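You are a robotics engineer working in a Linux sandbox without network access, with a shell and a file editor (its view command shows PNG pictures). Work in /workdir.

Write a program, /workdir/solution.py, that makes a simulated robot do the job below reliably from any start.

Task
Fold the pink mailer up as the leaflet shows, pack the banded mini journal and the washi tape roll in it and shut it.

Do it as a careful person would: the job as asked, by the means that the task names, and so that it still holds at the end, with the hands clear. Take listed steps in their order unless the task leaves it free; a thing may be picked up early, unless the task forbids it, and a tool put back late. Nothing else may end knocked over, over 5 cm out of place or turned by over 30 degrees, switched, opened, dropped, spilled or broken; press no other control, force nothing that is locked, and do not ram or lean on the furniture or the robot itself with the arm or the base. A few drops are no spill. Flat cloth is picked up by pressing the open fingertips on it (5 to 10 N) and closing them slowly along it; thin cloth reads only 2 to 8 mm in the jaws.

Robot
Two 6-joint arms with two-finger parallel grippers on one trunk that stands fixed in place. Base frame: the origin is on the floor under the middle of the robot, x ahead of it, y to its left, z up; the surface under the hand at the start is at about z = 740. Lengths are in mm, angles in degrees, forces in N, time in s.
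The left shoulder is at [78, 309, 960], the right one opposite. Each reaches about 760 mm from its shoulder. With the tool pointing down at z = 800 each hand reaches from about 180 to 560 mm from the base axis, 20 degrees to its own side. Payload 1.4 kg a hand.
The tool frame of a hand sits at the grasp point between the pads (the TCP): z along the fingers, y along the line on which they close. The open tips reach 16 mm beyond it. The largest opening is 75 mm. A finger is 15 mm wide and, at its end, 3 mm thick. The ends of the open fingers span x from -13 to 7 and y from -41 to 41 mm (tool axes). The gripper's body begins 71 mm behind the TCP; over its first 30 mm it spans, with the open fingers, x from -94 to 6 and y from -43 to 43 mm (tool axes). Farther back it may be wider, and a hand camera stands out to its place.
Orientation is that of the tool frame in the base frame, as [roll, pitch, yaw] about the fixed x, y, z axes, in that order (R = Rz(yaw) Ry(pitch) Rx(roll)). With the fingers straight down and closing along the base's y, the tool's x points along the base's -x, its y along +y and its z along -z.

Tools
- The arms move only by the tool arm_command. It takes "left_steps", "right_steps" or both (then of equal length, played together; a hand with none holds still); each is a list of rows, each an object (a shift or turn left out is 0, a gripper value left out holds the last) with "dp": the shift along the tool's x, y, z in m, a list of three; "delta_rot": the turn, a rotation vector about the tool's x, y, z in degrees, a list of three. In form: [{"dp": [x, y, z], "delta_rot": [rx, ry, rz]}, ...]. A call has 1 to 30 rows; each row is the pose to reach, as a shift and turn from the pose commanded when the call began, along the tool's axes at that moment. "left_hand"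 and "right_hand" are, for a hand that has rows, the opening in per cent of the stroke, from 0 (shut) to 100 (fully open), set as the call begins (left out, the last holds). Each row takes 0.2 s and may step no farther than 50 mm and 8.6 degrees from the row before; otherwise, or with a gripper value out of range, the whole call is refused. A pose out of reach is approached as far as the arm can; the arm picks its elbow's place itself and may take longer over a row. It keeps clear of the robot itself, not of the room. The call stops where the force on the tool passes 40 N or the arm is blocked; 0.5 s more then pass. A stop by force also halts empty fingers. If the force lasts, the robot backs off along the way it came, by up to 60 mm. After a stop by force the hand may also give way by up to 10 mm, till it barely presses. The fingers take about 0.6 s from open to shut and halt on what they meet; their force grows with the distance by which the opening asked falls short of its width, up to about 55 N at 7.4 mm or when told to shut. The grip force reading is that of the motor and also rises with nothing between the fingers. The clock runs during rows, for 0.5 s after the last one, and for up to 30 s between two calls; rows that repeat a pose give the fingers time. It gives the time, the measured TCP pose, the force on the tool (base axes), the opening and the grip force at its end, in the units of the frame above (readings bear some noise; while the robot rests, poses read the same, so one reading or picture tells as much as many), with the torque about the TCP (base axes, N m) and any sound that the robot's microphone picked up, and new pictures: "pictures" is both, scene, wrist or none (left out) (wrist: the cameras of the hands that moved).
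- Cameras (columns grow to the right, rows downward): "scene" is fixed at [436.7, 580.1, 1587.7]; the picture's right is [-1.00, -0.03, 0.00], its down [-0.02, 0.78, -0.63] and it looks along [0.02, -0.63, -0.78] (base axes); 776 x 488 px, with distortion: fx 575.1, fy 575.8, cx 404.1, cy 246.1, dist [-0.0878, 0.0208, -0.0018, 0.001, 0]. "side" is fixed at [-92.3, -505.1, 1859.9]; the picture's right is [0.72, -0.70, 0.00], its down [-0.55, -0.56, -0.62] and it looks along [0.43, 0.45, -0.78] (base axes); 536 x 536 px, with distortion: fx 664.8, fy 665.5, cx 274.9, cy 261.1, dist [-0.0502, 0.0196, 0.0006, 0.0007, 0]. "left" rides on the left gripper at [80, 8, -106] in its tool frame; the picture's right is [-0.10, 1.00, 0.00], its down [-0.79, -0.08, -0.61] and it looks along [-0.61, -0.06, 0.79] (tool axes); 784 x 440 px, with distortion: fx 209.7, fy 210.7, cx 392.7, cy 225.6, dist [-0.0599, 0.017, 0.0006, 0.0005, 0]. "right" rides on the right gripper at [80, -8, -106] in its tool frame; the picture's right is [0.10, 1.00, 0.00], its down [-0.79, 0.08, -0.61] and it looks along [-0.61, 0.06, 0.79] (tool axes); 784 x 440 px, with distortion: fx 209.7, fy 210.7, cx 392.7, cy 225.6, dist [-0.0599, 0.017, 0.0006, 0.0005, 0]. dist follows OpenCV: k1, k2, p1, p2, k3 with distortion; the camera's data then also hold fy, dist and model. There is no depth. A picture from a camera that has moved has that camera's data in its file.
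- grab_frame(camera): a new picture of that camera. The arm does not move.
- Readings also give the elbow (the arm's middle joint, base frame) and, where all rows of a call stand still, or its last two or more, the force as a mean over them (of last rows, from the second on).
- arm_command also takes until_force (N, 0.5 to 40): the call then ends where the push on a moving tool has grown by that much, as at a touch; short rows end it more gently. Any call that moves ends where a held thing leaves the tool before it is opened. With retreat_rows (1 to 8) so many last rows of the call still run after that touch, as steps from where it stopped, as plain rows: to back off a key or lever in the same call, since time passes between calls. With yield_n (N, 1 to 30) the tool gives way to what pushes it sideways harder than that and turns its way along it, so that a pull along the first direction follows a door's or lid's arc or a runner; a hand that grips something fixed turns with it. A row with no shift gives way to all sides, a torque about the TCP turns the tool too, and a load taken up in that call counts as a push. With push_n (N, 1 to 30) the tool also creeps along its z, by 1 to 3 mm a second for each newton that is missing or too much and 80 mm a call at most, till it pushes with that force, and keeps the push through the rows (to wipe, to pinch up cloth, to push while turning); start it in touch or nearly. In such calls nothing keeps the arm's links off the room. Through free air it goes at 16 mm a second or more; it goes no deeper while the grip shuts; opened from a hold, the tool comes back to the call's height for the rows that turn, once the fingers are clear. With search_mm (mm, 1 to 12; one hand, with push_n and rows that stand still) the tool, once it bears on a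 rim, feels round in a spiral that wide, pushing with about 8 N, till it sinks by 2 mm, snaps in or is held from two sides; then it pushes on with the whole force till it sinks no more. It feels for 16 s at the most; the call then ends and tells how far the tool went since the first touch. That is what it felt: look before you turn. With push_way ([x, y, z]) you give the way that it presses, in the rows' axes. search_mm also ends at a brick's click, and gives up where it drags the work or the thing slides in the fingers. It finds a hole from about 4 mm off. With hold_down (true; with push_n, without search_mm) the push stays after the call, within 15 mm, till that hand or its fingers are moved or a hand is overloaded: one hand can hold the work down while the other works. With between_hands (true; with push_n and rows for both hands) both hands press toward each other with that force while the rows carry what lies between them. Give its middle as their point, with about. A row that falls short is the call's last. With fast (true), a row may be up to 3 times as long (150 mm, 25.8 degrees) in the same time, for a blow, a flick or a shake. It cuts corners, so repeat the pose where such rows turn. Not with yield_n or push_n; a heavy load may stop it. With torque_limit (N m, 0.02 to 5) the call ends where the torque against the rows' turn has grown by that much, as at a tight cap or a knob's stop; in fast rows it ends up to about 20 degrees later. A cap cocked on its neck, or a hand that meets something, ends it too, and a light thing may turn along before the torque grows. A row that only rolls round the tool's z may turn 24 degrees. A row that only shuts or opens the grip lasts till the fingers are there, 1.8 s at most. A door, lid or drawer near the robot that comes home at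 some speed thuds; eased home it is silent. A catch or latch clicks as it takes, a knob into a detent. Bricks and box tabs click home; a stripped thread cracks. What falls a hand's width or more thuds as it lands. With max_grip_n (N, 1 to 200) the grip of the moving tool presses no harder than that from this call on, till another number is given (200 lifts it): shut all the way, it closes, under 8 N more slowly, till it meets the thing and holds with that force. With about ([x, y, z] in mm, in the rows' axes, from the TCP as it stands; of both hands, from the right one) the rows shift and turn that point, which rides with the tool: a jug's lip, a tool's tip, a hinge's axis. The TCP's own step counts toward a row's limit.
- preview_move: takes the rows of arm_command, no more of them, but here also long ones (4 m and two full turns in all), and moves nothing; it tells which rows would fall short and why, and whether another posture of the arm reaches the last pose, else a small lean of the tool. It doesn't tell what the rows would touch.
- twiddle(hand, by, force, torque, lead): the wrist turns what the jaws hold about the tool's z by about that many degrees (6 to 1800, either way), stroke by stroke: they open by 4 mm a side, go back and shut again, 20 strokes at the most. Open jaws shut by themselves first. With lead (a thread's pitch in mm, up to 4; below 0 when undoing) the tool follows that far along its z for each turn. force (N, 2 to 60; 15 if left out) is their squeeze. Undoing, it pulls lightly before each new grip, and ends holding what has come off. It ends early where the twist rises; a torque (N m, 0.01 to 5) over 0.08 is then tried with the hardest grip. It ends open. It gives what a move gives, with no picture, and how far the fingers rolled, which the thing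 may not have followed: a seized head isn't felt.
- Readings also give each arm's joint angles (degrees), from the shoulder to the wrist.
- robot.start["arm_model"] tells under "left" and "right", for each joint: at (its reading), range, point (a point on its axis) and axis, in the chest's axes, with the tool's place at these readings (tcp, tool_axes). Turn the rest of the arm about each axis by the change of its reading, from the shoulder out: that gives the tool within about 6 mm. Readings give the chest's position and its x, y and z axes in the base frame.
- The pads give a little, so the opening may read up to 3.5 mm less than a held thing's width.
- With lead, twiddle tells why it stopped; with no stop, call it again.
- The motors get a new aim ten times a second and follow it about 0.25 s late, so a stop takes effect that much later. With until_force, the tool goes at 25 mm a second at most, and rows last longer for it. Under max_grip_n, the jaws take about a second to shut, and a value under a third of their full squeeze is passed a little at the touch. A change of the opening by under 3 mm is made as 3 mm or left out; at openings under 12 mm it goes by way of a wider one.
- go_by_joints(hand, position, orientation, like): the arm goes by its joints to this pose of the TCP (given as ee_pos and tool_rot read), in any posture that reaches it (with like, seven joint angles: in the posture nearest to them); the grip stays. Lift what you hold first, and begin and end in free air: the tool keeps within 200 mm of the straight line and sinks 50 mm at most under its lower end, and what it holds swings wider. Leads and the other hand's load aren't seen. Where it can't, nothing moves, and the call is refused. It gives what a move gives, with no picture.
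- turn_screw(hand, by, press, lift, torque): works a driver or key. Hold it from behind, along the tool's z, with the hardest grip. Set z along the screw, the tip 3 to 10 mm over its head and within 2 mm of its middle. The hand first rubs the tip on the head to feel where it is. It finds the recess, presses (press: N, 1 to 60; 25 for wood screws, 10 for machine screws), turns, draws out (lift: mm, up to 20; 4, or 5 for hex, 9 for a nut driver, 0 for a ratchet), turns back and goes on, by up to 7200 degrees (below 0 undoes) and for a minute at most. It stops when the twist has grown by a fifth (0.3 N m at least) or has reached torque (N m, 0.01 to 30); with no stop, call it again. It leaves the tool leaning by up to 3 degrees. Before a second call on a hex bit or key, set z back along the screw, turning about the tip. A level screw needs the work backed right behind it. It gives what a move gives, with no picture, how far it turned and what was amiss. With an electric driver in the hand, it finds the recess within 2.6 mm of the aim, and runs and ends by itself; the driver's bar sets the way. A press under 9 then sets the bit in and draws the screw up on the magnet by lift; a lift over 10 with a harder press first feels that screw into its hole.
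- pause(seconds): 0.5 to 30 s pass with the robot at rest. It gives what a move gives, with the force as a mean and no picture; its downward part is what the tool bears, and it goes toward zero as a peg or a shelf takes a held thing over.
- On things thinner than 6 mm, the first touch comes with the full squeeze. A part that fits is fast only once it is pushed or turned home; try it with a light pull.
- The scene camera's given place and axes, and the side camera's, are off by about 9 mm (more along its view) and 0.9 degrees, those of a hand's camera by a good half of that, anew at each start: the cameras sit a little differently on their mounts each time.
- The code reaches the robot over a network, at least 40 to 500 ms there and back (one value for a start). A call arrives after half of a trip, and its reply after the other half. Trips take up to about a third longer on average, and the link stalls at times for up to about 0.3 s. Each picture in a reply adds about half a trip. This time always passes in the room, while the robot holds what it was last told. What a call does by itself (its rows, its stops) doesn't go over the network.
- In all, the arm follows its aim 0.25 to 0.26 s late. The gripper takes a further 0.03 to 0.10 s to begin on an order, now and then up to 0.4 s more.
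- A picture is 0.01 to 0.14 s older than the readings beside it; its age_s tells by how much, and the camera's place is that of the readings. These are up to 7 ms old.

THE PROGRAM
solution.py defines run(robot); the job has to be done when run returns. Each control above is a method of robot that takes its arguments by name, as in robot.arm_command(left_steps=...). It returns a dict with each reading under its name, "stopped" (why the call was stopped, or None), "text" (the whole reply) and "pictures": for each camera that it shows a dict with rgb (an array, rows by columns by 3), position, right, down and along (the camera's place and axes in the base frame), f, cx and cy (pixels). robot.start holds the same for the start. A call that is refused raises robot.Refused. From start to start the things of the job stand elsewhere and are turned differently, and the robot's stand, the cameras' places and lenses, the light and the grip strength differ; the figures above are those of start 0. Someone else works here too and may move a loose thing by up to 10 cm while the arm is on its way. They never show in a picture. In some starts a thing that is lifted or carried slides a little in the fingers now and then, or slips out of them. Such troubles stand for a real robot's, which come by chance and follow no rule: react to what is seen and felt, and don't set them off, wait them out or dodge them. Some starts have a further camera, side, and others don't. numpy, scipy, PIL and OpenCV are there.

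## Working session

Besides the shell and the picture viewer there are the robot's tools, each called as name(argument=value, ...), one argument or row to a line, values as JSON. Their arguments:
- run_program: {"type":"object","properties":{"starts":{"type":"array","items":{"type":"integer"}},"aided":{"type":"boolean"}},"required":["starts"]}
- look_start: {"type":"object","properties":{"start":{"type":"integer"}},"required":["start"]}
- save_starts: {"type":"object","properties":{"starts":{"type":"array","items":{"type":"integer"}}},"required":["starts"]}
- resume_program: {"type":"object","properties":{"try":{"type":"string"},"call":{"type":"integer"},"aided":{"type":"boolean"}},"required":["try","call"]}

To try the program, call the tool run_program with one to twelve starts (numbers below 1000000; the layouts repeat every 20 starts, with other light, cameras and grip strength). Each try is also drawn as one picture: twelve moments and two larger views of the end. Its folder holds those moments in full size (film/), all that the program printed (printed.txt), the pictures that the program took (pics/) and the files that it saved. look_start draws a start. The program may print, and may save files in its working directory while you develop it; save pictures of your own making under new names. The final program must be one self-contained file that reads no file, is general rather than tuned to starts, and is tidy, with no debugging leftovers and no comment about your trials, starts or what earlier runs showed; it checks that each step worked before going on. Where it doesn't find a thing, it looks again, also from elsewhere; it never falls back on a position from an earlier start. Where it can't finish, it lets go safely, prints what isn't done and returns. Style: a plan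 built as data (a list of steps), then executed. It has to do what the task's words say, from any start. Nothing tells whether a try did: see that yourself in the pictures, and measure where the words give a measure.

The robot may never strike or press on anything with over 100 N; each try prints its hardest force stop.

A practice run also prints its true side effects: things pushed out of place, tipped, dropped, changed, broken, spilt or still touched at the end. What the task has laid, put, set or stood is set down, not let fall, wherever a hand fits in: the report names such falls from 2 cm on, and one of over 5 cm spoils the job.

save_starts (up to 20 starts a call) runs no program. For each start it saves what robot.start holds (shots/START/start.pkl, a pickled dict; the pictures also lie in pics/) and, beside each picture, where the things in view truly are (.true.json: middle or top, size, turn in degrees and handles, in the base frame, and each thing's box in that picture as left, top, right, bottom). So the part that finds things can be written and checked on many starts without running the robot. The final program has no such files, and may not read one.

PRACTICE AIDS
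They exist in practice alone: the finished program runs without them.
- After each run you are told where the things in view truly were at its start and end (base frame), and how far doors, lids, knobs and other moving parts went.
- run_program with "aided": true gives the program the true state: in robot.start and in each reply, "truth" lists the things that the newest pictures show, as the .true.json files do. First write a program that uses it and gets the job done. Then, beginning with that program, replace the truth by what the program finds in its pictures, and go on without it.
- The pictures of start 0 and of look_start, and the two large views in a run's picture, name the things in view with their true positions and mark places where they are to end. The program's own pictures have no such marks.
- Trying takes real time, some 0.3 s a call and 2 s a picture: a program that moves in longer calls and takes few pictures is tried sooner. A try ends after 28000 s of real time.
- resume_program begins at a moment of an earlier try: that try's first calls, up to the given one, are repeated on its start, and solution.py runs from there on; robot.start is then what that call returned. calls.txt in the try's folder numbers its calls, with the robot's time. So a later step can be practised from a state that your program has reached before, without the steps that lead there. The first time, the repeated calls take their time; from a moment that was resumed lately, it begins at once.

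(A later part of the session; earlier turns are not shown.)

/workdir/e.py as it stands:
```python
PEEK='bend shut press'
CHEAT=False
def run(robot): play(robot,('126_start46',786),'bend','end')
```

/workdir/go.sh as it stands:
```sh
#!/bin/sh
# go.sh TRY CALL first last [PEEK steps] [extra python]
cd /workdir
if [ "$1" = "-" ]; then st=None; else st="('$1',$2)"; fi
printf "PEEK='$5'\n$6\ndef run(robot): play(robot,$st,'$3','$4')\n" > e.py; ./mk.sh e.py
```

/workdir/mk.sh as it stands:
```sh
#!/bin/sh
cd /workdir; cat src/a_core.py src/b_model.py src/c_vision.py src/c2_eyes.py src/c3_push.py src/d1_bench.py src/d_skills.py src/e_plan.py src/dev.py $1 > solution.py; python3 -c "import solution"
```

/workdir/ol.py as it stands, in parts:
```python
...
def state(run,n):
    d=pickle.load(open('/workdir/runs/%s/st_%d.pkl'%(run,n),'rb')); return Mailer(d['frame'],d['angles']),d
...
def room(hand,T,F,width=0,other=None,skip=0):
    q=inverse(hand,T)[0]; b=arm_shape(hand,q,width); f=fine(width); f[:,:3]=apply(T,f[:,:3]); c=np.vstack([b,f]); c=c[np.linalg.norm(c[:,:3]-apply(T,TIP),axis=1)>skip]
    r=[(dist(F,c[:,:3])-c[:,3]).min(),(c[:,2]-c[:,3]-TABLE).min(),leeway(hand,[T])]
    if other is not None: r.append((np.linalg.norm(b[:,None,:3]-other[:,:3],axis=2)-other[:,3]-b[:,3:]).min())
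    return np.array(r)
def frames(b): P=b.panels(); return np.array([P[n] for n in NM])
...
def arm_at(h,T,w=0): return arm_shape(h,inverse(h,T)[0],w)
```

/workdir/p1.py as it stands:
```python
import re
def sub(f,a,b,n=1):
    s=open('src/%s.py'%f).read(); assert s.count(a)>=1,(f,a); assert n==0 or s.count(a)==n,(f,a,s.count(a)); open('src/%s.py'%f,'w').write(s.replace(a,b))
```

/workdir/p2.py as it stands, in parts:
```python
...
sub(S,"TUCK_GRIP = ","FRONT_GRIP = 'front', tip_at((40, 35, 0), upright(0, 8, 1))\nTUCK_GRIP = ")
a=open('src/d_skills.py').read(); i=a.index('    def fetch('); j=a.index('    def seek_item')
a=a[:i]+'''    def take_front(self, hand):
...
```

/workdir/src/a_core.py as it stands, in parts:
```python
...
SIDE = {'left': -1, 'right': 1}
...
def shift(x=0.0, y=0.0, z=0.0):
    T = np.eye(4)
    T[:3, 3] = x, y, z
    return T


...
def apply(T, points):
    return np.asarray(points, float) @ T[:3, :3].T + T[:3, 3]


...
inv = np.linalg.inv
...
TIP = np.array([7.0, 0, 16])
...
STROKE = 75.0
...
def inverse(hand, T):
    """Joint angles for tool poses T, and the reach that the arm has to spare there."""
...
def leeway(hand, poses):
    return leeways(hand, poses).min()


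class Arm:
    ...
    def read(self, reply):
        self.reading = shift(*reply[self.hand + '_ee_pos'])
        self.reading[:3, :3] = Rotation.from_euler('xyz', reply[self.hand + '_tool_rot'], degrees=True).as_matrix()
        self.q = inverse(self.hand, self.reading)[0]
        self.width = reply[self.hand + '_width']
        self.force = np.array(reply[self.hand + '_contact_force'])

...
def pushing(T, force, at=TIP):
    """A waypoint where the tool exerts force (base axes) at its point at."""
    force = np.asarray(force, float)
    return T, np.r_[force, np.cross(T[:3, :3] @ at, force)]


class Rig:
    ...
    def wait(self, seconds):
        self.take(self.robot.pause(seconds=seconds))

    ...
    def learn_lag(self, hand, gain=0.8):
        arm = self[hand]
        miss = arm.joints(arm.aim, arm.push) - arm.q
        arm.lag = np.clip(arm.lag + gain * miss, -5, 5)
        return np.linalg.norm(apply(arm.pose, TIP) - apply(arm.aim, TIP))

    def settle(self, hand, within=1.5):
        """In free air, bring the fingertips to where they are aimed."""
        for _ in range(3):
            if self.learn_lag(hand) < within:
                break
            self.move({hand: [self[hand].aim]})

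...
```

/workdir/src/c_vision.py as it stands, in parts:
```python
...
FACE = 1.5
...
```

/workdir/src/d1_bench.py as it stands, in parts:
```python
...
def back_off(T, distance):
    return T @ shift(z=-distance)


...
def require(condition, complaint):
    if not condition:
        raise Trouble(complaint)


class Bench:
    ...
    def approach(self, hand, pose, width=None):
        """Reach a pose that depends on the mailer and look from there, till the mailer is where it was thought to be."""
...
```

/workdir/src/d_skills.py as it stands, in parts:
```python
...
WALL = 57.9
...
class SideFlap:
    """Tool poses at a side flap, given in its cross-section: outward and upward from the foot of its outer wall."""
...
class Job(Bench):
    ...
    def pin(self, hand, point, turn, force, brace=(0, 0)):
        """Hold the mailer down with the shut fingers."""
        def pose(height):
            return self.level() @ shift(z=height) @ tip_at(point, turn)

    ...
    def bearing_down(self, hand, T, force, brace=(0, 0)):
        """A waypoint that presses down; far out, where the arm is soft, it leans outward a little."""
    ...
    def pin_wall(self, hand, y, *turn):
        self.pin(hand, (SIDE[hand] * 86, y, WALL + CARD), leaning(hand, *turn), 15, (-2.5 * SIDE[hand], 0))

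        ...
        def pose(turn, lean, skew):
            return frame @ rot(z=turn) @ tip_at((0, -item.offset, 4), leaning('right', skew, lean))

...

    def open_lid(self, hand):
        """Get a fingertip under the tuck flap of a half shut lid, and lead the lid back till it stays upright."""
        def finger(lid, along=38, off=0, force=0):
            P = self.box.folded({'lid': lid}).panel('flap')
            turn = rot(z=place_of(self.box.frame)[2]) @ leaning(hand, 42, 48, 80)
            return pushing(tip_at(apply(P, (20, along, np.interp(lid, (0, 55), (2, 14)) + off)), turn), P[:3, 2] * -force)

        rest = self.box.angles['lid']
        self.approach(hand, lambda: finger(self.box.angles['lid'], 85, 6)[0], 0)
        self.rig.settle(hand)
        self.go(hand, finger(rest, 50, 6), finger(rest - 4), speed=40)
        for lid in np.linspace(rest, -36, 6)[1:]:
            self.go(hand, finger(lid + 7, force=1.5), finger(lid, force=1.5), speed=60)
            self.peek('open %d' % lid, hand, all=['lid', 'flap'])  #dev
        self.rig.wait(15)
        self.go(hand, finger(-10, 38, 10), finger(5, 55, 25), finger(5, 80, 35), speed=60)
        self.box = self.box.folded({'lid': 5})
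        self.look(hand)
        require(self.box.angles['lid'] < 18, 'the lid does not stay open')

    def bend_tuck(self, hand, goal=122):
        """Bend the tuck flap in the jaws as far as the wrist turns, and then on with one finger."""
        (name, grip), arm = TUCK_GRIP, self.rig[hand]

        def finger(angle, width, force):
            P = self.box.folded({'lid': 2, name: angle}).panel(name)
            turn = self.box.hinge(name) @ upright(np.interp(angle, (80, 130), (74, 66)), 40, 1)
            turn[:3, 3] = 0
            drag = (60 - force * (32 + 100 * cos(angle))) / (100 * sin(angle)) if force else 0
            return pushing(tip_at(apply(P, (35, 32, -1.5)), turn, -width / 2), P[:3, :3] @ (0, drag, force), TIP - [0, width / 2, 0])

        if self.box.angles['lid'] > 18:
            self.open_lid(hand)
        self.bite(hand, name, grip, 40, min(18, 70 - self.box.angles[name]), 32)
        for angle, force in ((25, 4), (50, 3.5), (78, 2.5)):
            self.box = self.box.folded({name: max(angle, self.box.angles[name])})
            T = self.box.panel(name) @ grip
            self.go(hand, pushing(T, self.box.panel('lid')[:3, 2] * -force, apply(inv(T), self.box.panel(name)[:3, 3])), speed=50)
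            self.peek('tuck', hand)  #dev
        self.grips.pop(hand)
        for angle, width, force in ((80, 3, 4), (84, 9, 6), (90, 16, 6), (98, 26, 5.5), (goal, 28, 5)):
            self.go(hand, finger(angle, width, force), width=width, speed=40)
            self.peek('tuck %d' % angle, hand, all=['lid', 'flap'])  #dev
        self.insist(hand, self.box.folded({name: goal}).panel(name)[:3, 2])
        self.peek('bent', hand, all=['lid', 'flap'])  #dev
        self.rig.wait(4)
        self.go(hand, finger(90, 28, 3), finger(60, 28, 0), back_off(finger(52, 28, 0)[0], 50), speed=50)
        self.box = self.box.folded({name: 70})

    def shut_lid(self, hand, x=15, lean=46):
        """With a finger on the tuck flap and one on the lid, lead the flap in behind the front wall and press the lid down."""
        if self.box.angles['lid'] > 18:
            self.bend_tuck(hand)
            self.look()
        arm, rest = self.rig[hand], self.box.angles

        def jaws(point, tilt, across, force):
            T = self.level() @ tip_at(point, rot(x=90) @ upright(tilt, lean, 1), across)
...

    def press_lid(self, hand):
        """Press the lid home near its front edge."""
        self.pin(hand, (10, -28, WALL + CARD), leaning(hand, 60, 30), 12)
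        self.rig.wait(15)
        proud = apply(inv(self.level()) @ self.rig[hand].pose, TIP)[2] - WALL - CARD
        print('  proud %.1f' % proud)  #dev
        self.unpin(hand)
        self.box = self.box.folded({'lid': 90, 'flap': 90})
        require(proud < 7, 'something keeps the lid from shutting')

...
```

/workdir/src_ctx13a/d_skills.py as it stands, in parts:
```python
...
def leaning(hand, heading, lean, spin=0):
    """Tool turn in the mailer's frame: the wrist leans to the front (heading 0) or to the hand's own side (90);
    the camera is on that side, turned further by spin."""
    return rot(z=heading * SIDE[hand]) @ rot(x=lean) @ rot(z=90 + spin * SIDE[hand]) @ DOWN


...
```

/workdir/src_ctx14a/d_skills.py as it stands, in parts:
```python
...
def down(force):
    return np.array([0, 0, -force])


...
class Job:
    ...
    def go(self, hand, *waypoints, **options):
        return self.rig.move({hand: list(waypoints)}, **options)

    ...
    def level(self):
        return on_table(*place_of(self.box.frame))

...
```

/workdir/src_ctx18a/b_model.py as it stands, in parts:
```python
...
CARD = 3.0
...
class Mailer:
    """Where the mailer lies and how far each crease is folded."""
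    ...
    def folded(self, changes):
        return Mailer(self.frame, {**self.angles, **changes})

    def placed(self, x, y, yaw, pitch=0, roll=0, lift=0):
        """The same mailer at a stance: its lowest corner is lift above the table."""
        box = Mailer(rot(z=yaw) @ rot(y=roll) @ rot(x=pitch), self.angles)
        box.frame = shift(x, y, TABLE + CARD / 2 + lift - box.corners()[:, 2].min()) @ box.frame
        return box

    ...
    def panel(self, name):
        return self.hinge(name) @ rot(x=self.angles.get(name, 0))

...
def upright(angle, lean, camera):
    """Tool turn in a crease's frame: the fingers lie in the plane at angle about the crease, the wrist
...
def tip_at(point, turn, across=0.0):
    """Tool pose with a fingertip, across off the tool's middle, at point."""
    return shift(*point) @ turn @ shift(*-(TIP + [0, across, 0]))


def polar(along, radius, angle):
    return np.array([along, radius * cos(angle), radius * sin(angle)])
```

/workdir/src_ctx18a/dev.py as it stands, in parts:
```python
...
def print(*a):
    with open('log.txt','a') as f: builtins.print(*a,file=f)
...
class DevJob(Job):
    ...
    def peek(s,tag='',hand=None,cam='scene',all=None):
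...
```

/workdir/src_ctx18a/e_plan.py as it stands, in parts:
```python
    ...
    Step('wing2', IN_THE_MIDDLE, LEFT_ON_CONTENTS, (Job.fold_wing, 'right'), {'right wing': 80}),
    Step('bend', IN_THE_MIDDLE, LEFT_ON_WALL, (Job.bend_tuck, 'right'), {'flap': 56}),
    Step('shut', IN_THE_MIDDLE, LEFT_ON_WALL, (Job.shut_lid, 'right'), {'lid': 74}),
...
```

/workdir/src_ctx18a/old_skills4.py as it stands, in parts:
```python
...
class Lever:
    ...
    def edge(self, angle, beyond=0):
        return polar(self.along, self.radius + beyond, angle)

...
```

resume_program(
  try="126_start46",
  call=786,
  aided=true,
)

```text
start 46: the program ran to its end; ended at 1540 s after 450 calls; force stops 0; side effects: none; picture: runs/127_start46/film.png
truly, at the start (base frame, mm): pink mailer middle [235.0, 214.0, 741.0], turned -99.0 degrees; banded mini journal middle [289.0, -144.0, 752.0], turned 150.0 degrees; pink mailer inside top [239.0, 214.0, 743.0], turned -99.0 degrees; washi tape roll middle [342.0, -66.0, 752.0], turned -34.0 degrees; pink mailer left back ear middle [329.0, 309.0, 741.0], turned to 0.0 degrees (shut 90.0, open 0.0); pink mailer left outer wall middle [253.0, 331.0, 741.0], turned to -0.0 degrees (shut 90.0, open 0.0); pink mailer left wall top middle [257.0, 363.0, 741.0], turned to -0.0 degrees (shut 90.0, open 0.0); pink mailer left inner wall middle [262.0, 394.0, 741.0], turned to -0.0 degrees (shut 90.0, open 0.0); pink mailer left lid wing middle [408.0, 288.0, 741.0], turned to 0.0 degrees (shut 90.0, open 0.0); pink mailer back wall middle [315.0, 202.0, 741.0], turned to -0.0 degrees (shut 90.0, open 0.0); pink mailer left front ear middle [173.0, 332.0, 741.0], turned to -0.0 degrees (shut 90.0, open 0.0);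 pink mailer lid middle [393.0, 191.0, 741.0], turned to -0.0 degrees (shut 90.0, open 0.0); pink mailer front wall middle [156.0, 226.0, 741.0], turned to 0.0 degrees (shut 90.0, open 0.0); pink mailer tuck flap middle [467.0, 179.0, 741.0], turned to -0.0 degrees (shut 90.0, open 0.0); pink mailer right back ear middle [297.0, 96.0, 741.0], turned to 0.0 degrees (shut 90.0, open 0.0); order board middle [311.0, -111.0, 742.0], turned 146.0 degrees
truly, at the end (base frame, mm): pink mailer middle [405.0, 94.0, 741.0], turned -88.0 degrees; banded mini journal middle [413.0, 116.0, 751.0], turned 102.0 degrees; pink mailer inside top [409.0, 94.0, 743.0], turned -88.0 degrees; pink mailer right lid wing middle [406.0, 16.0, 812.0], turned to 89.1 degrees (shut 90.0, open 0.0); pink mailer left lid wing middle [400.0, 171.0, 812.0], turned to 88.9 degrees (shut 90.0, open 0.0); pink mailer left wall top middle [402.0, 179.0, 800.0], turned to 85.6 degrees (shut 90.0, open 0.0); pink mailer right wall top middle [409.0, 9.0, 799.0], turned to 91.3 degrees (shut 90.0, open 0.0); order board middle [311.0, -111.0, 742.0], turned 146.0 degrees; pink mailer left outer wall middle [402.0, 182.0, 771.0], turned to 89.5 degrees (shut 90.0, open 0.0); pink mailer right outer wall middle [409.0, 5.0, 771.0], turned to 89.5 degrees (shut 90.0, open 0.0); pink mailer tuck flap middle [351.0, 92.0, 853.0], turned to 48.8 degrees (shut 90.0, open 0.0); pink mailer lid middle [416.0, 94.0, 829.0], turned to 52.9 degrees (shut 90.0, open 0.0); pink mailer front wall middle [354.0, 92.0, 770.0], turned to 90.6 degrees (shut 90.0, open 0.0); pink mailer back wall middle [457.0, 96.0, 771.0], turned to 90.7 degrees (shut 90.0, open 0.0); mailer leaflet middle [706.0, 89.0, 873.0], turned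 -100.0 degrees
truly, parts that move: pink mailer left back ear turns from 90 (shut) to 0 (open) degrees: 0 at the start, -20.2 to 145.9 on the way, 89.7 at the end; pink mailer left outer wall turns from 90 (shut) to 0 (open) degrees: -0 at the start, -5.9 to 90.4 on the way, 89.5 at the end; pink mailer left wall top turns from 90 (shut) to 0 (open) degrees: -0 at the start, -0 to 99 on the way, 85.6 at the end; pink mailer left inner wall turns from 90 (shut) to 0 (open) degrees: -0 at the start, -0 to 110.9 on the way, 93.6 at the end; pink mailer left lid wing turns from 90 (shut) to 0 (open) degrees: 0 at the start, -0.4 to 148.9 on the way, 88.9 at the end; pink mailer back wall turns from 90 (shut) to 0 (open) degrees: -0 at the start, -0.5 to 91.3 on the way, 90.7 at the end; pink mailer left front ear turns from 90 (shut) to 0 (open) degrees: -0 at the start, -19 to 141.3 on the way, 89.4 at the end; pink mailer lid turns from 90 (shut) to 0 (open) degrees: -0 at the start, -31 to 86.3 on the way, 52.9 at the end
LEFT bend ['bend', 'shut', 'bend', 'bend', 'shut', 'bend'] 0 cheats 0 clicks 427s
```

```bash
cd /workdir; grep -v agreed runs/127_start46/log.txt | sed 's/ lt=8[0-9](93)//; s/ li=9[0-9](86)//; s/lfe=90.*//' | cut -c1-130 | head -90
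```

```text
  792 look 4 rw off [ 1 -1 -2  0  0  0]  
  796 pinned lw=89(92) rw=91(95) off [ 1  0 -2  0  0  0] | err [-0.6  1.6 -1.4] F [-1.4  0.6 13.9] w 0.0
  802 look 3 lw off [-2 -1 -1  0  0  0]  
  808 open 34 lid=32 flap=49 | err [-3.7  2.6  3.8] F [-3.6  0.4 -2.2] w 0.0
  810 open 16 lid=34 flap=46 off [ -1   1  11 -14   0   1] | err [-3.   4.5  7.3] F [-0.7  0.5 -1.1] w 0.0
  812 open 0 lid=43 flap=47 off [-1  1 -2  0  0  1] | err [-2.9  6.4 15. ] F [ 0.5 -0.4 -0.8] w 0.0
  814 open -18 lid=43 flap=47 off [-1  1 -2  0  0  1] | err [-1.1  7.8 13.3] F [ 1.5 -0.9 -0.1] w 0.0
  816 open -36 lid=43 flap=47 off [-1  1 -2  0  0  1] | err [1.3 7.6 9.5] F [ 2.5 -2.8  0.2] w 0.0
  822 look 88 flap lid=43(5) off [-1  1 -2  0  0  1] LOST 
bend: the mailer does not look as it should
MARK 822 TROUBLE bend t=1097 [427  90 -89   0   0  -1] front=91 back=92 lid=5 flap=47 
  826 look 88 flap lid=43(5) off [-1  1 -2  0  0  1] LOST 
  route lack -3 [  1.3  55.   98.  111.2] [114.1 144.7 135.9 126.1]
  833 look 4 rw off [ 1 -1 -2  0  0  0]  
MARK 833 regrouped t=1111 [429  92 -89   0   0   0] front=91 back=92 lid=41 flap=51 
  839 look 4 rw off [ 0 -1 -2  0  0  0]  
  843 pinned lw=89(91) rw=91(94) off [ 0  0 -2  0  0  0] | err [1.9 0.6 0.4] F [-0.7  2.3 13.6] w 0.0
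  849 look 3 rfe off [-1 -1 -2  0  0  0]  
  855 open 26 lid=24 flap=50 off [-1 -1 -2  0  0  0] | err [-1.6  2.3  5.7] F [-0.1 -0.1 -1. ] w 0.0
  857 open 11 lid=12 flap=37 | err [-1.6  1.8 10.2] F [ 5.9 -4.3 -1.1] w 0.0
  859 open -4 lid=-3 flap=36 off [-1 -1 -2  0  0  0] | err [-1.2  2.4 10.7] F [ 3.8 -3.8 -0.7] w 0.0
  861 open -20 lid=-17 flap=36 off [-1 -1 -2  0  0  0] | err [-1.2  2.6 10.9] F [ 0.7 -2.7 -0.1] w 0.0
  863 open -36 lid=-31 flap=36 off [-1 -1 -2  0  0  0] | err [-0.   2.8 10.6] F [ 4.5 -6.8 -1.3] w 0.0
  869 look 2 rfe  
  874 look 3 floor off [-2 -1 -1  0  0  0]  
  877 in off [-2 -1 -1  0  0  0] | err [ 0.5 -1.3  3.5] F [ 2.5 -4.4  0.4] w 39.9
  879 bitten lid=1(-5) flap=60(66) off [ 0 12 -1  0  1  1] | err [2.3 0.5 1.4] F [0.2 0.1 0.2] w 2.1
  881 tuck lid=0(-5) flap=60(66) off [11 27  0  2  0 -3] | err [14.5 10.7  4.3] F [ 1.1 -1.5 -0.7] w 2.1
  883 tuck lid=0(-5) flap=60(66) off [11 27  1  2  0 -3] | err [14.2 11.2  4.5] F [ 0.8 -0.3  0.1] w 2.1
  885 tuck lid=6(-5) flap=66(78) off [ 9 27  0  1  1 -3] | err [10.9  8.1  2.4] F [ 2.9 -0.5  3.1] w 2.1
  887 tuck 80 lid=13 flap=69 off [ 9 27 -2 -1  1 -3] | err [ 8.8  5.7 -2.2] F [1.1 0.6 3.8] w 4.2
  889 tuck 84 lid=32 flap=82 off [ 9 28 -1 -2  1  1] | err [ 14.9  -5.5 -31.8] F [ 1.4 -1.2  1.7] w 9.6
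  891 tuck 90 lid=36 flap=87 off [10 27 -1 -2  1  2] | err [ 16.2  -8.4 -38.4] F [-0.3 -0.3  2.1] w 15.6
  893 tuck 98 lid=35 flap=89 off [10 27 -1 -2  1  2] | err [ 16.7  -7.2 -34.5] F [ 1.9 -1.6  2.6] w 25.8
  895 tuck 122 lid=40 flap=92 off [ 8 28 -1 -2  1  2] | err [ 16.3 -11.5 -33.5] F [ 0.3 -1.7  0.6] w 28.8
  896 bent lid=40 flap=92 off [ 8 28 -1 -2  1  2] | err [ 16.3 -11.5 -33.5] F [ 0.3 -1.7  0.6] w 28.8
  902 look 3 ro off [ 0  0 -3  0  0  0] JUMP [52.8 -8.8  4.1] 
MARK 902 bend t=1185 [482  79 -84   0   0   0] front=90 back=92 lid=5 flap=62 
  909 look 3 ro off [ 0 -1 -2  0  0  0]  
  route lack -2 [ 71.5 110.1  80.9 286.8] [ -0.9  78.  202.4 105.3]
  914 look 3 front off [-1  0 -2  0  0  0]  
  918 in lid=4(7) off [-1  0 -2  0  0  0] | err [-0.8  2.6  2.8] F [ 0.7 -0.6  1.1] w 33.9
  920 bitten lid=4(7) off [ 0  4 -1  0  0  0] | err [-0.5  2.6  2.6] F [-1.1  0.4  1.1] w 2.7
  926 look 2 front  
  934 look 3 front off [ 1 -1 -2  0  0  0]  
  939 look 2 front  
  943 pinned | err [1.8 0.6 0.4] F [-0.  -1.6 14.8] w 0.0
  948 look 3 lid off [ 0 -1 -2  0  0  0]  
  951 tuck (6, 70, 2) lid=13 flap=60 off [ 0 -1 -2  0  0  0] | err [ 2.9 -1.  -3. ] F [-1.6  3.6  2.8] w 35.7
  953 tuck (9, 80, 3.5) lid=25 flap=68 off [ 0 -1 -2  0  0  0] | err [ 3.7 -2.6 -8.2] F [-1.8  3.6  2.2] w 38.7
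  955 tuck (13, 90, 4.5) lid=32 flap=68 off [-1 -1 -2  0  0  0] | err [ 2.9 -4.4 -4.8] F [-0.8  1.7  2.4] w 39.0
  957 tuck (20, 99, 5) lid=42 flap=68 off [ 0 -1 -2  0  0  0] | err [ 4.3 -7.7 -3.7] F [-3.6  5.9  2. ] w 43.2
  959 tuck (30, 106, 5) lid=53 flap=68 off [ 0 -1 -2  0  0  0] | err [  2.5 -12.2  -4.6] F [-2.5  4.3  2.9] w 43.2
  961 tuck (42, 112, 4.5) lid=66 flap=68 off [ 0 -1 -2  0  0  0] | err [  2.4 -11.6  -5.5] F [-2.3  3.1  1.8] w 43.2
  963 tuck (52, 115, 4) lid=76 flap=68 off [ 0  0 -2  0  0  1] | err [ 3.8 -9.  -7.2] F [ 0.5 -2.   1. ] w 40.2
  965 tuck (60, 116, 4) lid=83 flap=67 off [ 0  0 -2  0  0  1] | err [ 2.6 -7.5 -6.1] F [ 0.4 -0.5  1.8] w 40.2
  967 tuck (67, 115, 4) lid=83 flap=67 off [ 0  0 -2  0  0  1] | err [-6.7 -6.   5.2] F [ 0.2 -1.4  4.4] w 40.2
  969 down 69 lid=82 flap=67 off [ 0  1 -2  0  0  1] | err [-5.3  1.7  4.3] F [ 0.  -2.5  0.2] w 44.4
  971 down 72 lid=76 flap=67 off [ 0  1 -2  0  0  1] | err [-2.3 15.3  7.6] F [ 0.1 -1.3  1.8] w 56.4
  973 down 84 lid=76 flap=66 off [ 0  1 -2  0  0  1] | err [-0.5 20.6  4.6] F [ 2.3 -4.5  2.3] w 62.4
  975 down lid=86 flap=50 off [ 0  1 -2  0  0  1] | err [ 0.6 11.8  5.5] F [-0.6  1.1  9.1] w 62.4
  978 shut lid=54 flap=49 off [ 0  1 -2  0  0  1] | err [ 0.6 -1.  -1.3] F [ 0.3  0.2 -1.1] w 62.4
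  982 look 4 rw off [-1  0 -2  0  0  0]  
shut: not folded far enough: lid
MARK 982 TROUBLE shut t=1279 [406  90 -87   0   0  -1] front=91 back=92 lid=53 flap=52 
  992 look 4 rw rw=91(95) off [ 0  0 -2  0  0  0]  
  998 look 3 rw  
MARK 998 regrouped t=1296 [406  89 -88   0   0  -1] front=93 back=92 lid=51 flap=51 
  1004 look 4 rw off [ 0 -1 -2  0  0  0]  
  1008 pinned rw=91(95) off [ 1 -1 -2  0  0  0] | err [-0.5  1.3 -1.3] F [-3.7  2.9 13.9] w 0.0
bend: the right hand cannot reach its place
MARK 1008 TROUBLE bend t=1306 [406  90 -88   0   0  -1] front=91 back=92 lid=52 flap=51 
  1015 look 5 rw off [ 1 -1 -2  0  0  0]  
  1021 look 4 rw off [ 0  0 -2  0  0  0]  
MARK 1021 regrouped t=1314 [407  88 -88   0   0  -1] front=93 back=92 lid=51 flap=51 
  1027 look 4 rw off [ 0 -1 -2  0  0  0]  
  1031 pinned rw=91(95) off [ 1  0 -2  0  0  0] | err [1.7 1.1 0.4] F [-1.2  3.2 14.5] w 0.0
bend: the right hand cannot reach its place
MARK 1031 TROUBLE bend t=1324 [407  88 -88   0   0  -1] front=91 back=92 lid=51 flap=51 
  1038 look 5 rw off [ 1 -1 -2  0  0  0]  
  1044 look 4 rw off [ 0  0 -2  0  0  0]  
MARK 1044 regrouped t=1332 [407  87 -88   0   0  -1] front=93 back=92 lid=51 flap=51 
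  1050 look 4 rw off [ 0  0 -2  0  0  0]  
  1054 pinned rw=91(95) off [ 0  0 -2  0  0  0] | err [0.7 1.  0.6] F [-1.2  1.8 14. ] w 0.0
  route lack -1 [ 82.8 138.2 145.1 239.8] [  5.   48.  -11.9  74.2]
  1060 look 2 lo  
  1066 open 33 lid=31 flap=50 | err [-2.6  2.6  5.5] F [ 0.5 -0.3 -2.4] w 0.0
  1068 open 16 lid=18 flap=40 | err [-2.2  3.   5.1] F [ 0.1 -0.3 -2.6] w 0.0
  1070 open -1 lid=2 flap=35 | err [-1.6  2.3  8.7] F [ 3.  -1.9 -1.6] w 0.0
  1072 open -18 lid=-14 flap=36 | err [-0.3  3.2 10.2] F [ 2.5 -3.2 -0.9] w 0.0
```

```bash
cd /workdir; cat > q1.py <<'E'
import re
from p1 import sub
s=open('src/d_skills.py').read()
a=s.index("    def open_lid("); b=s.index("    def bend_tuck(")
s=s[:a]+s[b:]
s=s.replace("""        if self.box.angles['lid'] > 18:
            self.open_lid(hand)
""","")
a=s.index("    def shut_lid("); b=s.index("    def press_lid(")
open('src/old_shut.py','w').write(s[a:b])
s=s[:a]+'''    def shut_lid(self, hand):
        """With a finger behind the lid and one before the tuck flap's edge, fold the flap in behind the front wall; then press the lid down."""
        arm = self.rig[hand]

        def on(name, along, lid, flap=0, off=1.5):
            return apply(Mailer(shift()).folded({'back': 90, 'lid': lid, 'flap': flap}).panel(name), (15, along, -off))

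        def jaws(lid, along, tilt, width, force=0, drag=0, off=1.5):
            """The rear fingertip on the lid."""
            T = self.level() @ tip_at(on('lid', along, lid, off=off), upright(90 + tilt, 46, 1), -width / 2)
            push = polar(0, force, 180 + lid) - polar(0, drag, 90 + lid)
            return pushing(T, self.level()[:3, :3] @ push, TIP - [0, width / 2, 0])

        def astride(lid, flap, along, beyond):
            """The tilt and opening at which the other fingertip reaches so far beyond the flap's edge."""
            _, y, z = on('lid', along, lid) - on('flap', 51.5, lid, flap)
            return np.degrees(np.arctan2(z, y) + np.arcsin(beyond / np.hypot(y, z))), np.sqrt(y * y + z * z - beyond ** 2)

        def opened(lid, **contact):
            flap = self.box.angles['flap']
            along = np.interp(flap, (49, 116), (84, 54))
            return jaws(lid, along, max(-10, astride(lid, flap, along, 13)[0]), STROKE, **contact)

        self.approach(hand, lambda: shift(z=28) @ opened(self.box.angles['lid'], off=7)[0], STROKE)
        start, rest = self.box.angles['lid'], self.box.angles['flap']
        self.go(hand, opened(start, off=7), speed=40)
        self.rig.settle(hand, 1)
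        self.peek('astride', hand, all=['lid', 'flap'])  #dev
        free = arm.lag.copy()
        for lid in np.arange(54, start, -13)[::-1]:
            self.go(hand, opened(lid, force=2), speed=45)
            self.rig.learn_lag(hand, 0.6)
            self.peek('lean %d' % lid, hand, all=['lid', 'flap'])  #dev
        for flap in np.arange(116, rest, -12)[::-1]:
            lid, along, beyond = (np.interp(flap, (49, 92, 116), row) for row in ((54, 50, 50), (84, 64, 54), (13, 11, 6)))
            tilt, width = astride(lid, flap, along, beyond)
            self.go(hand, jaws(lid, along, tilt, width, 2, 3), width=width, max_grip_n=20, speed=30, dwell=1)
            self.rig.learn_lag(hand, 0.6)
            self.peek('fold %d %d %.0f' % (lid, flap, width), hand, all=['lid', 'flap'])  #dev
        for lid, along, tilt, width in ((56, 58, 29, 46), (62, 61, 29, 40), (67, 64, 29, 36)):
            self.go(hand, jaws(lid, along, tilt, width, 3), width=width, speed=25, dwell=1)
            self.rig.learn_lag(hand, 0.6)
            self.peek('in %d' % lid, hand, all=['lid', 'flap'])  #dev
        for lid, tilt, width, force in ((69, 27, 44, 3), (72, 12, 56, 4), (84, 0, 62, 5)):
            self.go(hand, jaws(lid, 67, tilt, width, force), width=width, max_grip_n=200, speed=25)
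            self.peek('down %d' % lid, hand, all=['lid', 'flap'])  #dev
        arm.lag = free
        self.go(hand, jaws(92, 67, 0, 62, 10), speed=14, dwell=2)
        self.peek('down', hand, all=['lid', 'flap'])  #dev
        self.rig.wait(20)
        self.box = self.box.folded({'lid': 90, 'flap': 90})
        self.go(hand, jaws(90, 67, 0, 62), jaws(90, 67, 0, 62, off=50), speed=40)
        self.peek('shut', hand, all=['lid', 'flap'])  #dev

'''+s[b:]
open('src/d_skills.py','w').write(s)
sub('e_plan',"{'flap': 56}","{'flap': 40}")
E
python3 q1.py; cat > q2.py <<'E'
from ol import *
def on(name, along, lid, flap=0, off=1.5): return apply(Mailer(shift()).folded({'back': 90, 'lid': lid, 'flap': flap}).panel(name), (15, along, -off))
def astride(lid, flap, along, beyond):
    _, y, z = on('lid', along, lid) - on('flap', 51.5, lid, flap)
    return np.degrees(np.arctan2(z, y) + np.arcsin(beyond / np.hypot(y, z))), np.sqrt(y * y + z * z - beyond ** 2)
b,d=state('126_start46',786); b=b.placed(405,92,-88)
other=arm_at('left',b.frame@tip_at((-86,-5,WALL+CARD),leaning('left',54,48,-59)))
def show(lid,flap,along,tilt,width,need=0):
    T=b.frame@tip_at(on('lid',along,lid),upright(90+tilt,46,1),-width/2)
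    A=apply(inv(b.frame)@T,TIP+[0,width/2,0])
    print(lid,flap,'d %.0f t %.0f w %.0f (%.0f)'%(along,tilt,width,need),'A',A[1:],'E',on('flap',51.5,lid,flap)[1:],room('right',T,frames(b.folded({'lid':lid,'flap':flap})),width,other,50))
for flap in (42,62,78):
  for lid in (3,28,54):
    along=np.interp(flap,(49,116),(84,54)); t,w=astride(lid,flap,along,13); show(lid,flap,along,max(-10,t),75,w)
for flap in range(56,117,12):
    lid, along, beyond = (np.interp(flap, (49, 92, 116), row) for row in ((54, 50, 50), (84, 64, 54), (13, 11, 6)))
    show(round(lid),flap,along,*astride(lid,flap,along,beyond))
for lid, along, tilt, width in ((56, 58, 29, 46), (62, 61, 29, 40), (67, 64, 29, 36),(69,67,27,44),(72,67,12,56)): show(lid,114,along,tilt,width)
E
python3 q2.py
```

```text
3 42 d 84 t -10 w 75 (64) A [-25.3 156.5] E [ 10.9 196.8] [ 12.4 163.1  28.2 122.8]
28 42 d 84 t -10 w 75 (64) A [-60.5 147.4] E [-43.3 166.8] [  6.9 154.   44.5 120.5]
54 42 d 84 t 8 w 75 (64) A [-89.9 100. ] E [-80.8 114.4] [ 12.9 119.9  43.4 108.1]
3 62 d 78 t -10 w 75 (65) A [-25.  150.7] E [  0.2 182.5] [  9.4 157.3  29.  122.4]
28 62 d 78 t -6 w 75 (65) A [-58.4 137.5] E [-46.9 149.3] [ 12.2 149.3  49.7 118.1]
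54 62 d 78 t 20 w 75 (65) A [-81.5  81.4] E [-76.3  97.1] [ 11.4  99.4  37.6 105. ]
3 78 d 71 t -10 w 75 (65) A [-24.6 143.5] E [ -4.4 168.9] [  6.5 150.1  30.1 121.9]
28 78 d 71 t 1 w 75 (65) A [-55.5 121.9] E [-45.4 135. ] [ 11.7 142.   54.1 115.5]
54 78 d 71 t 27 w 75 (65) A [-72.   68.7] E [-68.7  84.9] [ 11.   85.2  33.4 101.7]
53 56 d 81 t 16 w 64 (0) A [-74.1  91.7] E [-77.5 104.3] [ 13.9 114.6  41.9 107.1]
52 68 d 75 t 20 w 66 (0) A [-68.5  84.9] E [-72.7  96.6] [ 13.7 106.9  40.5 105.2]
51 80 d 70 t 23 w 65 (0) A [-61.5  79. ] E [-66.1  89.8] [ 13.1 100.1  39.2 103.3]
50 92 d 64 t 26 w 63 (0) A [-53.2  74.2] E [-58.   84.1] [ 12.1  94.5  38.6 101.4]
50 104 d 59 t 28 w 59 (0) A [-45.   70.7] E [-49.   78.1] [14.1 92.  38.6 99.6]
50 116 d 54 t 29 w 54 (0) A [-36.1  68.9] E [-39.   74.2] [12.6 89.9 39.6 98.2]
56 114 d 58 t 29 w 46 (0) A [-36.   70.9] E [-41.8  65. ] [11.6 93.6 38.7 97.6]
62 114 d 61 t 29 w 40 (0) A [-36.6  70.1] E [-41.9  55.2] [10.5 94.5 37.4 96.8]
67 114 d 64 t 29 w 36 (0) A [-38.3  68.4] E [-41.2  47.1] [ 8.9 92.2 36.1 96.3]
69 114 d 67 t 27 w 44 (0) A [-49.7  64.9] E [-40.7  43.8] [16.5 88.4 34.9 96.5]
72 114 d 67 t 12 w 56 (0) A [-66.5  70. ] E [-39.7  39. ] [26.3 94.6 43.4 97.3]
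```

```bash
cd /workdir; ./go.sh 126_start46 786 shut end "bend shut press" "CHEAT=False;ATTEMPTS=1"
```

```text
(no output)
```

resume_program(
  try="126_start46",
  call=786,
  aided=true,
)

```text
start 46: the program ran to its end; ended at 1128 s after 71 calls; force stops 0; side effects: none; picture: runs/128_start46/film.png
truly, at the start (base frame, mm): pink mailer middle [235.0, 214.0, 741.0], turned -99.0 degrees; banded mini journal middle [289.0, -144.0, 752.0], turned 150.0 degrees; pink mailer inside top [239.0, 214.0, 743.0], turned -99.0 degrees; washi tape roll middle [342.0, -66.0, 752.0], turned -34.0 degrees; pink mailer left back ear middle [329.0, 309.0, 741.0], turned to 0.0 degrees (shut 90.0, open 0.0); pink mailer left outer wall middle [253.0, 331.0, 741.0], turned to -0.0 degrees (shut 90.0, open 0.0); pink mailer left wall top middle [257.0, 363.0, 741.0], turned to -0.0 degrees (shut 90.0, open 0.0); pink mailer left inner wall middle [262.0, 394.0, 741.0], turned to -0.0 degrees (shut 90.0, open 0.0); pink mailer left lid wing middle [408.0, 288.0, 741.0], turned to 0.0 degrees (shut 90.0, open 0.0); pink mailer back wall middle [315.0, 202.0, 741.0], turned to -0.0 degrees (shut 90.0, open 0.0); pink mailer left front ear middle [173.0, 332.0, 741.0], turned to -0.0 degrees (shut 90.0, open 0.0); pink mailer lid middle [393.0, 191.0, 741.0], turned to -0.0 degrees (shut 90.0, open 0.0); pink mailer front wall middle [156.0, 226.0, 741.0], turned to 0.0 degrees (shut 90.0, open 0.0); pink mailer tuck flap middle [467.0, 179.0, 741.0], turned to -0.0 degrees (shut 90.0, open 0.0); pink mailer right back ear middle [297.0, 96.0, 741.0], turned to 0.0 degrees (shut 90.0, open 0.0); order board middle [311.0, -111.0, 742.0],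 turned 146.0 degrees
truly, at the end (base frame, mm): pink mailer middle [447.0, 94.0, 741.0], turned -89.0 degrees; banded mini journal middle [445.0, 124.0, 751.0], turned 93.0 degrees; pink mailer inside top [451.0, 94.0, 743.0], turned -89.0 degrees; washi tape roll middle [426.0, 59.0, 751.0], turned -75.0 degrees; pink mailer right lid wing middle [445.0, 18.0, 811.0], turned to 91.1 degrees (shut 90.0, open 0.0); pink mailer left lid wing middle [442.0, 172.0, 811.0], turned to 88.8 degrees (shut 90.0, open 0.0); order board middle [311.0, -111.0, 742.0], turned 146.0 degrees; pink mailer right wall top middle [449.0, 9.0, 799.0], turned to 92.3 degrees (shut 90.0, open 0.0); pink mailer left wall top middle [445.0, 179.0, 800.0], turned to 86.2 degrees (shut 90.0, open 0.0); pink mailer right outer wall middle [449.0, 6.0, 771.0], turned to 89.5 degrees (shut 90.0, open 0.0); pink mailer left outer wall middle [445.0, 183.0, 771.0], turned to 89.5 degrees (shut 90.0, open 0.0); pink mailer tuck flap middle [391.0, 93.0, 852.0], turned to 47.1 degrees (shut 90.0, open 0.0); pink mailer lid middle [456.0, 94.0, 828.0], turned to 53.5 degrees (shut 90.0, open 0.0); pink mailer front wall middle [396.0, 93.0, 770.0], turned to 90.7 degrees (shut 90.0, open 0.0); pink mailer back wall middle [498.0, 95.0, 771.0], turned to 91.2 degrees (shut 90.0, open 0.0); mailer leaflet middle [706.0, 89.0, 873.0], turned -100.0 degrees
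truly, parts that move: pink mailer left back ear turns from 90 (shut) to 0 (open) degrees: 0 at the start, 0 to 0 on the way, 0 at the end; pink mailer left outer wall turns from 90 (shut) to 0 (open) degrees: -0 at the start, -0 to 89.5 on the way, 89.5 at the end; pink mailer left wall top turns from 90 (shut) to 0 (open) degrees: -0 at the start, -0 to 86.4 on the way, 86.2 at the end; pink mailer left inner wall turns from 90 (shut) to 0 (open) degrees: -0 at the start, -0 to 93 on the way, 93 at the end; pink mailer left lid wing turns from 90 (shut) to 0 (open) degrees: 0 at the start, 0 to 88.9 on the way, 88.8 at the end; pink mailer back wall turns from 90 (shut) to 0 (open) degrees: -0 at the start, -0 to 91.3 on the way, 91.2 at the end; pink mailer left front ear turns from 90 (shut) to 0 (open) degrees: -0 at the start, -0 to 89.5 on the way, 89.4 at the end; pink mailer lid turns from 90 (shut) to 0 (open) degrees: -0 at the start, -0 to 86.8 on the way, 53.5 at the end
LEFT shut ['shut'] 0 cheats 0 clicks 73s
```

```bash
cd /workdir; cat > lg.sh <<'E'
#!/bin/sh
# lg.sh RUN [from-regex] [lines]: narrow log
grep -v agreed runs/$1/log.txt | sed -n "/${2:-.}/,\$p" | sed -E 's/ (lt|li|rt|ri)=[89][0-9]\([89][0-9]\)//g; s/lfe=90.*//; s/  +/ /g; s/off \[ ?-?[0-2] -?[0-2] -?[0-3] -?[01] -?[01] -?[01]\]//' | cut -c1-${4:-130} | head -${3:-60}
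E
chmod +x lg.sh; ./lg.sh 128_start46
```

```text
 792 look 4 rw  
 796 pinned lw=89(92) rw=91(95)  | err [-14.2 -51.8 -47.2] F [-1.2 -2.2 0.9] w 0.0
 801 look 5 lfe  
 806 astride lid=53 flap=51  | err [ 0.6 -1.4 -1.6] F [ 1.6 -0.5 0.8] w 74.7
 808 lean 54 lid=63 flap=51  | err [ 2.1 -10.5 -7. ] F [-2.9 4.8 -0.3] w 74.7
 810 fold 53 56 64 lid=63 flap=55 off [ 3 4 -3 1 0 1] | err [ 7.6 -2.5 -9.5] F [ 0.9 -1.4 1. ] w 63.9
 812 fold 52 68 66 lid=64 flap=63 off [ 3 4 -3 1 0 1] | err [ 6.2 -2.5 -8. ] F [ 0.8 -0.7 1.3] w 63.9
 814 fold 51 80 65 lid=67 flap=64 off [ 3 4 -3 1 0 1] | err [ 3. -2.8 -3.7] F [-0.1 -0.8 0.9] w 63.9
 816 fold 50 92 63 lid=66 flap=65 off [ 2 18 -3 1 0 4] | err [ 2.1 -2.6 -3.6] F [ 0.2 -0.2 1.8] w 63.9
 818 fold 50 104 59 lid=66 flap=67 off [ 0 26 -3 1 0 4] | err [ 1.2 -1.2 -1. ] F [-0.4 -1.5 0.8] w 60.0
 820 fold 50 116 54 lid=68 flap=67 off [-1 29 -3 0 0 4] | err [ 0.2 -3. -2.3] F [ 2.4 -1.9 1.6] w 55.8
 822 in 56 lid=70 flap=63 off [-1 29 -4 1 0 3] | err [-4.3 -4.4 -1.2] F [-1.3 2. 0.2] w 45.0
 824 in 62 lid=72 flap=62 off [-1 28 -3 1 0 3] | err [-4.1 -1.2 0.4] F [-0.1 1.2 0.6] w 41.1
 826 in 67 lid=73 flap=61 off [ 0 27 -4 1 0 3] | err [-2.8 1.2 1.3] F [-0.8 1.8 -0.1] w 37.2
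 828 down 69 lid=74 flap=60 off [ 2 25 -3 0 0 2] | err [-0.2 2.7 1.8] F [-1.4 2.3 0.3] w 44.1
 830 down 72 lid=78 flap=60 off [ 3 20 -3 1 0 0] | err [ 3.7 -2.3 -1.4] F [ 1. -1.6 1.4] w 56.4
 832 down 84 lid=85 flap=56 off [ 3 20 -3 1 0 0] | err [3.8 1.7 0.4] F [ 1.8 -2.9 3.3] w 62.1
 834 down lid=86 flap=39 off [ 3 20 -3 1 0 0] | err [ 1.6 -0.1 7.3] F [ 2.1 -1.5 12.9] w 62.1
 837 shut lid=62 flap=47 off [ 3 20 -3 1 0 0] | err [-0.5 -1. -4.2] F [ 0.9 -0.9 -0.9] w 62.4
 841 look 7 rw flap=47(51) off [ 1 -1 -4 1 0 0] 
shut: not folded far enough: lid
MARK 841 TROUBLE shut t=1110 [448 91 -89 -1 0 2] front=90 back=93 lid=60 flap=51 
 851 look 4 rw  
 857 look 4 rw rw=91(95)  
```

```bash
cd /workdir; cat > q1.py <<'E'
from p1 import sub
sub('d_skills','''    def pin_wall(self, hand, y, *turn):
        self.pin(hand, (SIDE[hand] * 86, y, WALL + CARD), leaning(hand, *turn), 15, (-2.5 * SIDE[hand], 0))
''','''    def pin_wall(self, hand):
        """Hold the mailer down with one fingertip on top of a side wall; the other, against the wall's outside, keeps it there."""
        def jaws(out, up):
            return SideFlap(Mailer(self.level()), hand).jaws((out - 5.2, WALL + FACE + up), 42, 10, ahead=5)[0]

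        self.approach(hand, lambda: back_off(jaws(12, 30), 38), 10)
        self.go(hand, jaws(12, 30), jaws(9, 3.5), speed=70)
        self.rig.settle(hand, 1)
        self.pins.add(hand)
        for waypoints in ([jaws(-2.5, 3.5), pushing(jaws(-2.5, -1), down(4))], [self.bearing_down(hand, jaws(-1, 0), 15, (-2.5 * SIDE[hand], 0))]):
            self.go(hand, *waypoints, speed=14)
            self.peek('pinned', hand)  #dev
            require(self.rig[hand].pose[2, 3] > jaws(0, -6)[2, 3], 'the %s fingers slid off the wall' % hand)
''')
sub('e_plan',"Job.pin_wall, 'left', -5, 54, 48, -59","Job.pin_wall, 'left'")
sub('d_skills',"opened(lid, force=2)","opened(lid, force=resistance(lid))")
sub('d_skills',"jaws(lid, along, tilt, width, 2, 3)","jaws(lid, along, tilt, width, resistance(lid), 3)")
sub('d_skills',"jaws(lid, along, tilt, width, 3), width=width, speed=25, dwell=1","jaws(lid, along, tilt, width, resistance(lid) + 1), width=width, speed=25, dwell=1")
sub('d_skills','''        self.approach(hand, lambda: shift(z=28) @ opened(''','''        def resistance(lid):
            return np.interp(lid - start, (0, 15, 50), (0, 1.2, 2))

        self.approach(hand, lambda: shift(z=28) @ opened(''')
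E
python3 q1.py; cat > q2.py <<'E'
from ol import *
b,d=state('126_start46',727)
for pl in ((405,92,-88),(428,92,-82),(385,75,-94),(405,120,-88)):
    b=b.placed(*pl)
    T=SideFlap(Mailer(b.frame),'left').jaws((-5.2,59.4),42,10,ahead=5)[0]
    print(room('left',T,frames(b),10,None,20),inverse('left',T)[0],leeway('left',[back_off(shift(z=30)@T,50)]))
E
python3 q2.py; ./go.sh 126_start46 786 shut end "bend shut press" "CHEAT=False;ATTEMPTS=1"
```

```text
[11.4 63.1 25.5] [ -3.1  24.5 137.1 -14.8  46.8  23.3] 19.673047697868245
[11.4 63.1 28.3] [ -2.   24.5 138.7 -21.4  50.9  30.9] 21.22472660637386
[11.4 63.1 24.3] [ -0.4  24.9 135.5 -10.8  45.   19.3] 19.62386116643749
[11.4 63.1 25.5] [ -8.3  24.9 135.1  -8.8  44.1  17. ] 19.673047697868245
```

resume_program(
  try="126_start46",
  call=786,
  aided=true,
)

```text
start 46: the program ran to its end; ended at 1162 s after 96 calls; force stops 0; side effects: none; picture: runs/129_start46/film.png
truly, at the start (base frame, mm): pink mailer middle [235.0, 214.0, 741.0], turned -99.0 degrees; banded mini journal middle [289.0, -144.0, 752.0], turned 150.0 degrees; pink mailer inside top [239.0, 214.0, 743.0], turned -99.0 degrees; washi tape roll middle [342.0, -66.0, 752.0], turned -34.0 degrees; pink mailer left back ear middle [329.0, 309.0, 741.0], turned to 0.0 degrees (shut 90.0, open 0.0); pink mailer left outer wall middle [253.0, 331.0, 741.0], turned to -0.0 degrees (shut 90.0, open 0.0); pink mailer left wall top middle [257.0, 363.0, 741.0], turned to -0.0 degrees (shut 90.0, open 0.0); pink mailer left inner wall middle [262.0, 394.0, 741.0], turned to -0.0 degrees (shut 90.0, open 0.0); pink mailer left lid wing middle [408.0, 288.0, 741.0], turned to 0.0 degrees (shut 90.0, open 0.0); pink mailer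 back wall middle [315.0, 202.0, 741.0], turned to -0.0 degrees (shut 90.0, open 0.0); pink mailer left front ear middle [173.0, 332.0, 741.0], turned to -0.0 degrees (shut 90.0, open 0.0); pink mailer lid middle [393.0, 191.0, 741.0], turned to -0.0 degrees (shut 90.0, open 0.0); pink mailer front wall middle [156.0, 226.0, 741.0], turned to 0.0 degrees (shut 90.0, open 0.0); pink mailer tuck flap middle [467.0, 179.0, 741.0], turned to -0.0 degrees (shut 90.0, open 0.0); pink mailer right back ear middle [297.0, 96.0, 741.0], turned to 0.0 degrees (shut 90.0, open 0.0); order board middle [311.0, -111.0, 742.0], turned 146.0 degrees
truly, at the end (base frame, mm): pink mailer middle [367.0, 51.0, 744.0], turned -76.0 degrees; banded mini journal middle [362.0, 78.0, 753.0], turned 106.0 degrees; pink mailer inside top [371.0, 52.0, 745.0], turned -76.0 degrees; washi tape roll middle [365.0, 13.0, 754.0], turned -61.0 degrees; pink mailer right lid wing middle [391.0, -21.0, 829.0], turned to 91.0 degrees (shut 90.0, open 0.0); pink mailer left lid wing middle [353.0, 129.0, 827.0], turned to 88.7 degrees (shut 90.0, open 0.0); pink mailer right wall top middle [389.0, -31.0, 803.0], turned to 91.2 degrees (shut 90.0, open 0.0); pink mailer left wall top middle [347.0, 135.0, 800.0], turned to 92.3 degrees (shut 90.0, open 0.0); pink mailer right outer wall middle [389.0, -35.0, 774.0], turned to 89.5 degrees (shut 90.0, open 0.0); order board middle [311.0, -111.0, 742.0], turned 146.0 degrees; pink mailer left outer wall middle [346.0, 137.0, 772.0], turned to 89.5 degrees (shut 90.0, open 0.0); pink mailer left inner wall middle [348.0, 130.0, 772.0], turned to 87.0 degrees (shut 90.0, open 0.0); pink mailer tuck flap middle [335.0, 45.0, 879.0], turned to 56.5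 degrees (shut 90.0, open 0.0); pink mailer lid middle [389.0, 58.0, 841.0], turned to 37.9 degrees (shut 90.0, open 0.0); pink mailer front wall middle [318.0, 39.0, 773.0], turned to 90.4 degrees (shut 90.0, open 0.0); pink mailer back wall middle [417.0, 64.0, 772.0], turned to 90.0 degrees (shut 90.0, open 0.0)
truly, parts that move: pink mailer left back ear turns from 90 (shut) to 0 (open) degrees: 0 at the start, 0 to 89.4 on the way, 89.4 at the end; pink mailer left outer wall turns from 90 (shut) to 0 (open) degrees: -0 at the start, -0 to 90.4 on the way, 89.5 at the end; pink mailer left wall top turns from 90 (shut) to 0 (open) degrees: -0 at the start, -0 to 94.1 on the way, 92.3 at the end; pink mailer left inner wall turns from 90 (shut) to 0 (open) degrees: -0 at the start, -0 to 87 on the way, 87 at the end; pink mailer left lid wing turns from 90 (shut) to 0 (open) degrees: 0 at the start, 0 to 88.9 on the way, 88.7 at the end; pink mailer back wall turns from 90 (shut) to 0 (open) degrees: -0 at the start, -0 to 91.2 on the way, 90 at the end; pink mailer left front ear turns from 90 (shut) to 0 (open) degrees: -0 at the start, -0 to 90 on the way, 89.4 at the end; pink mailer lid turns from 90 (shut) to 0 (open) degrees: -0 at the start, -0 to 55.3 on the way, 37.9 at the end
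LEFT shut ['shut'] 0 cheats 0 clicks 119s
```

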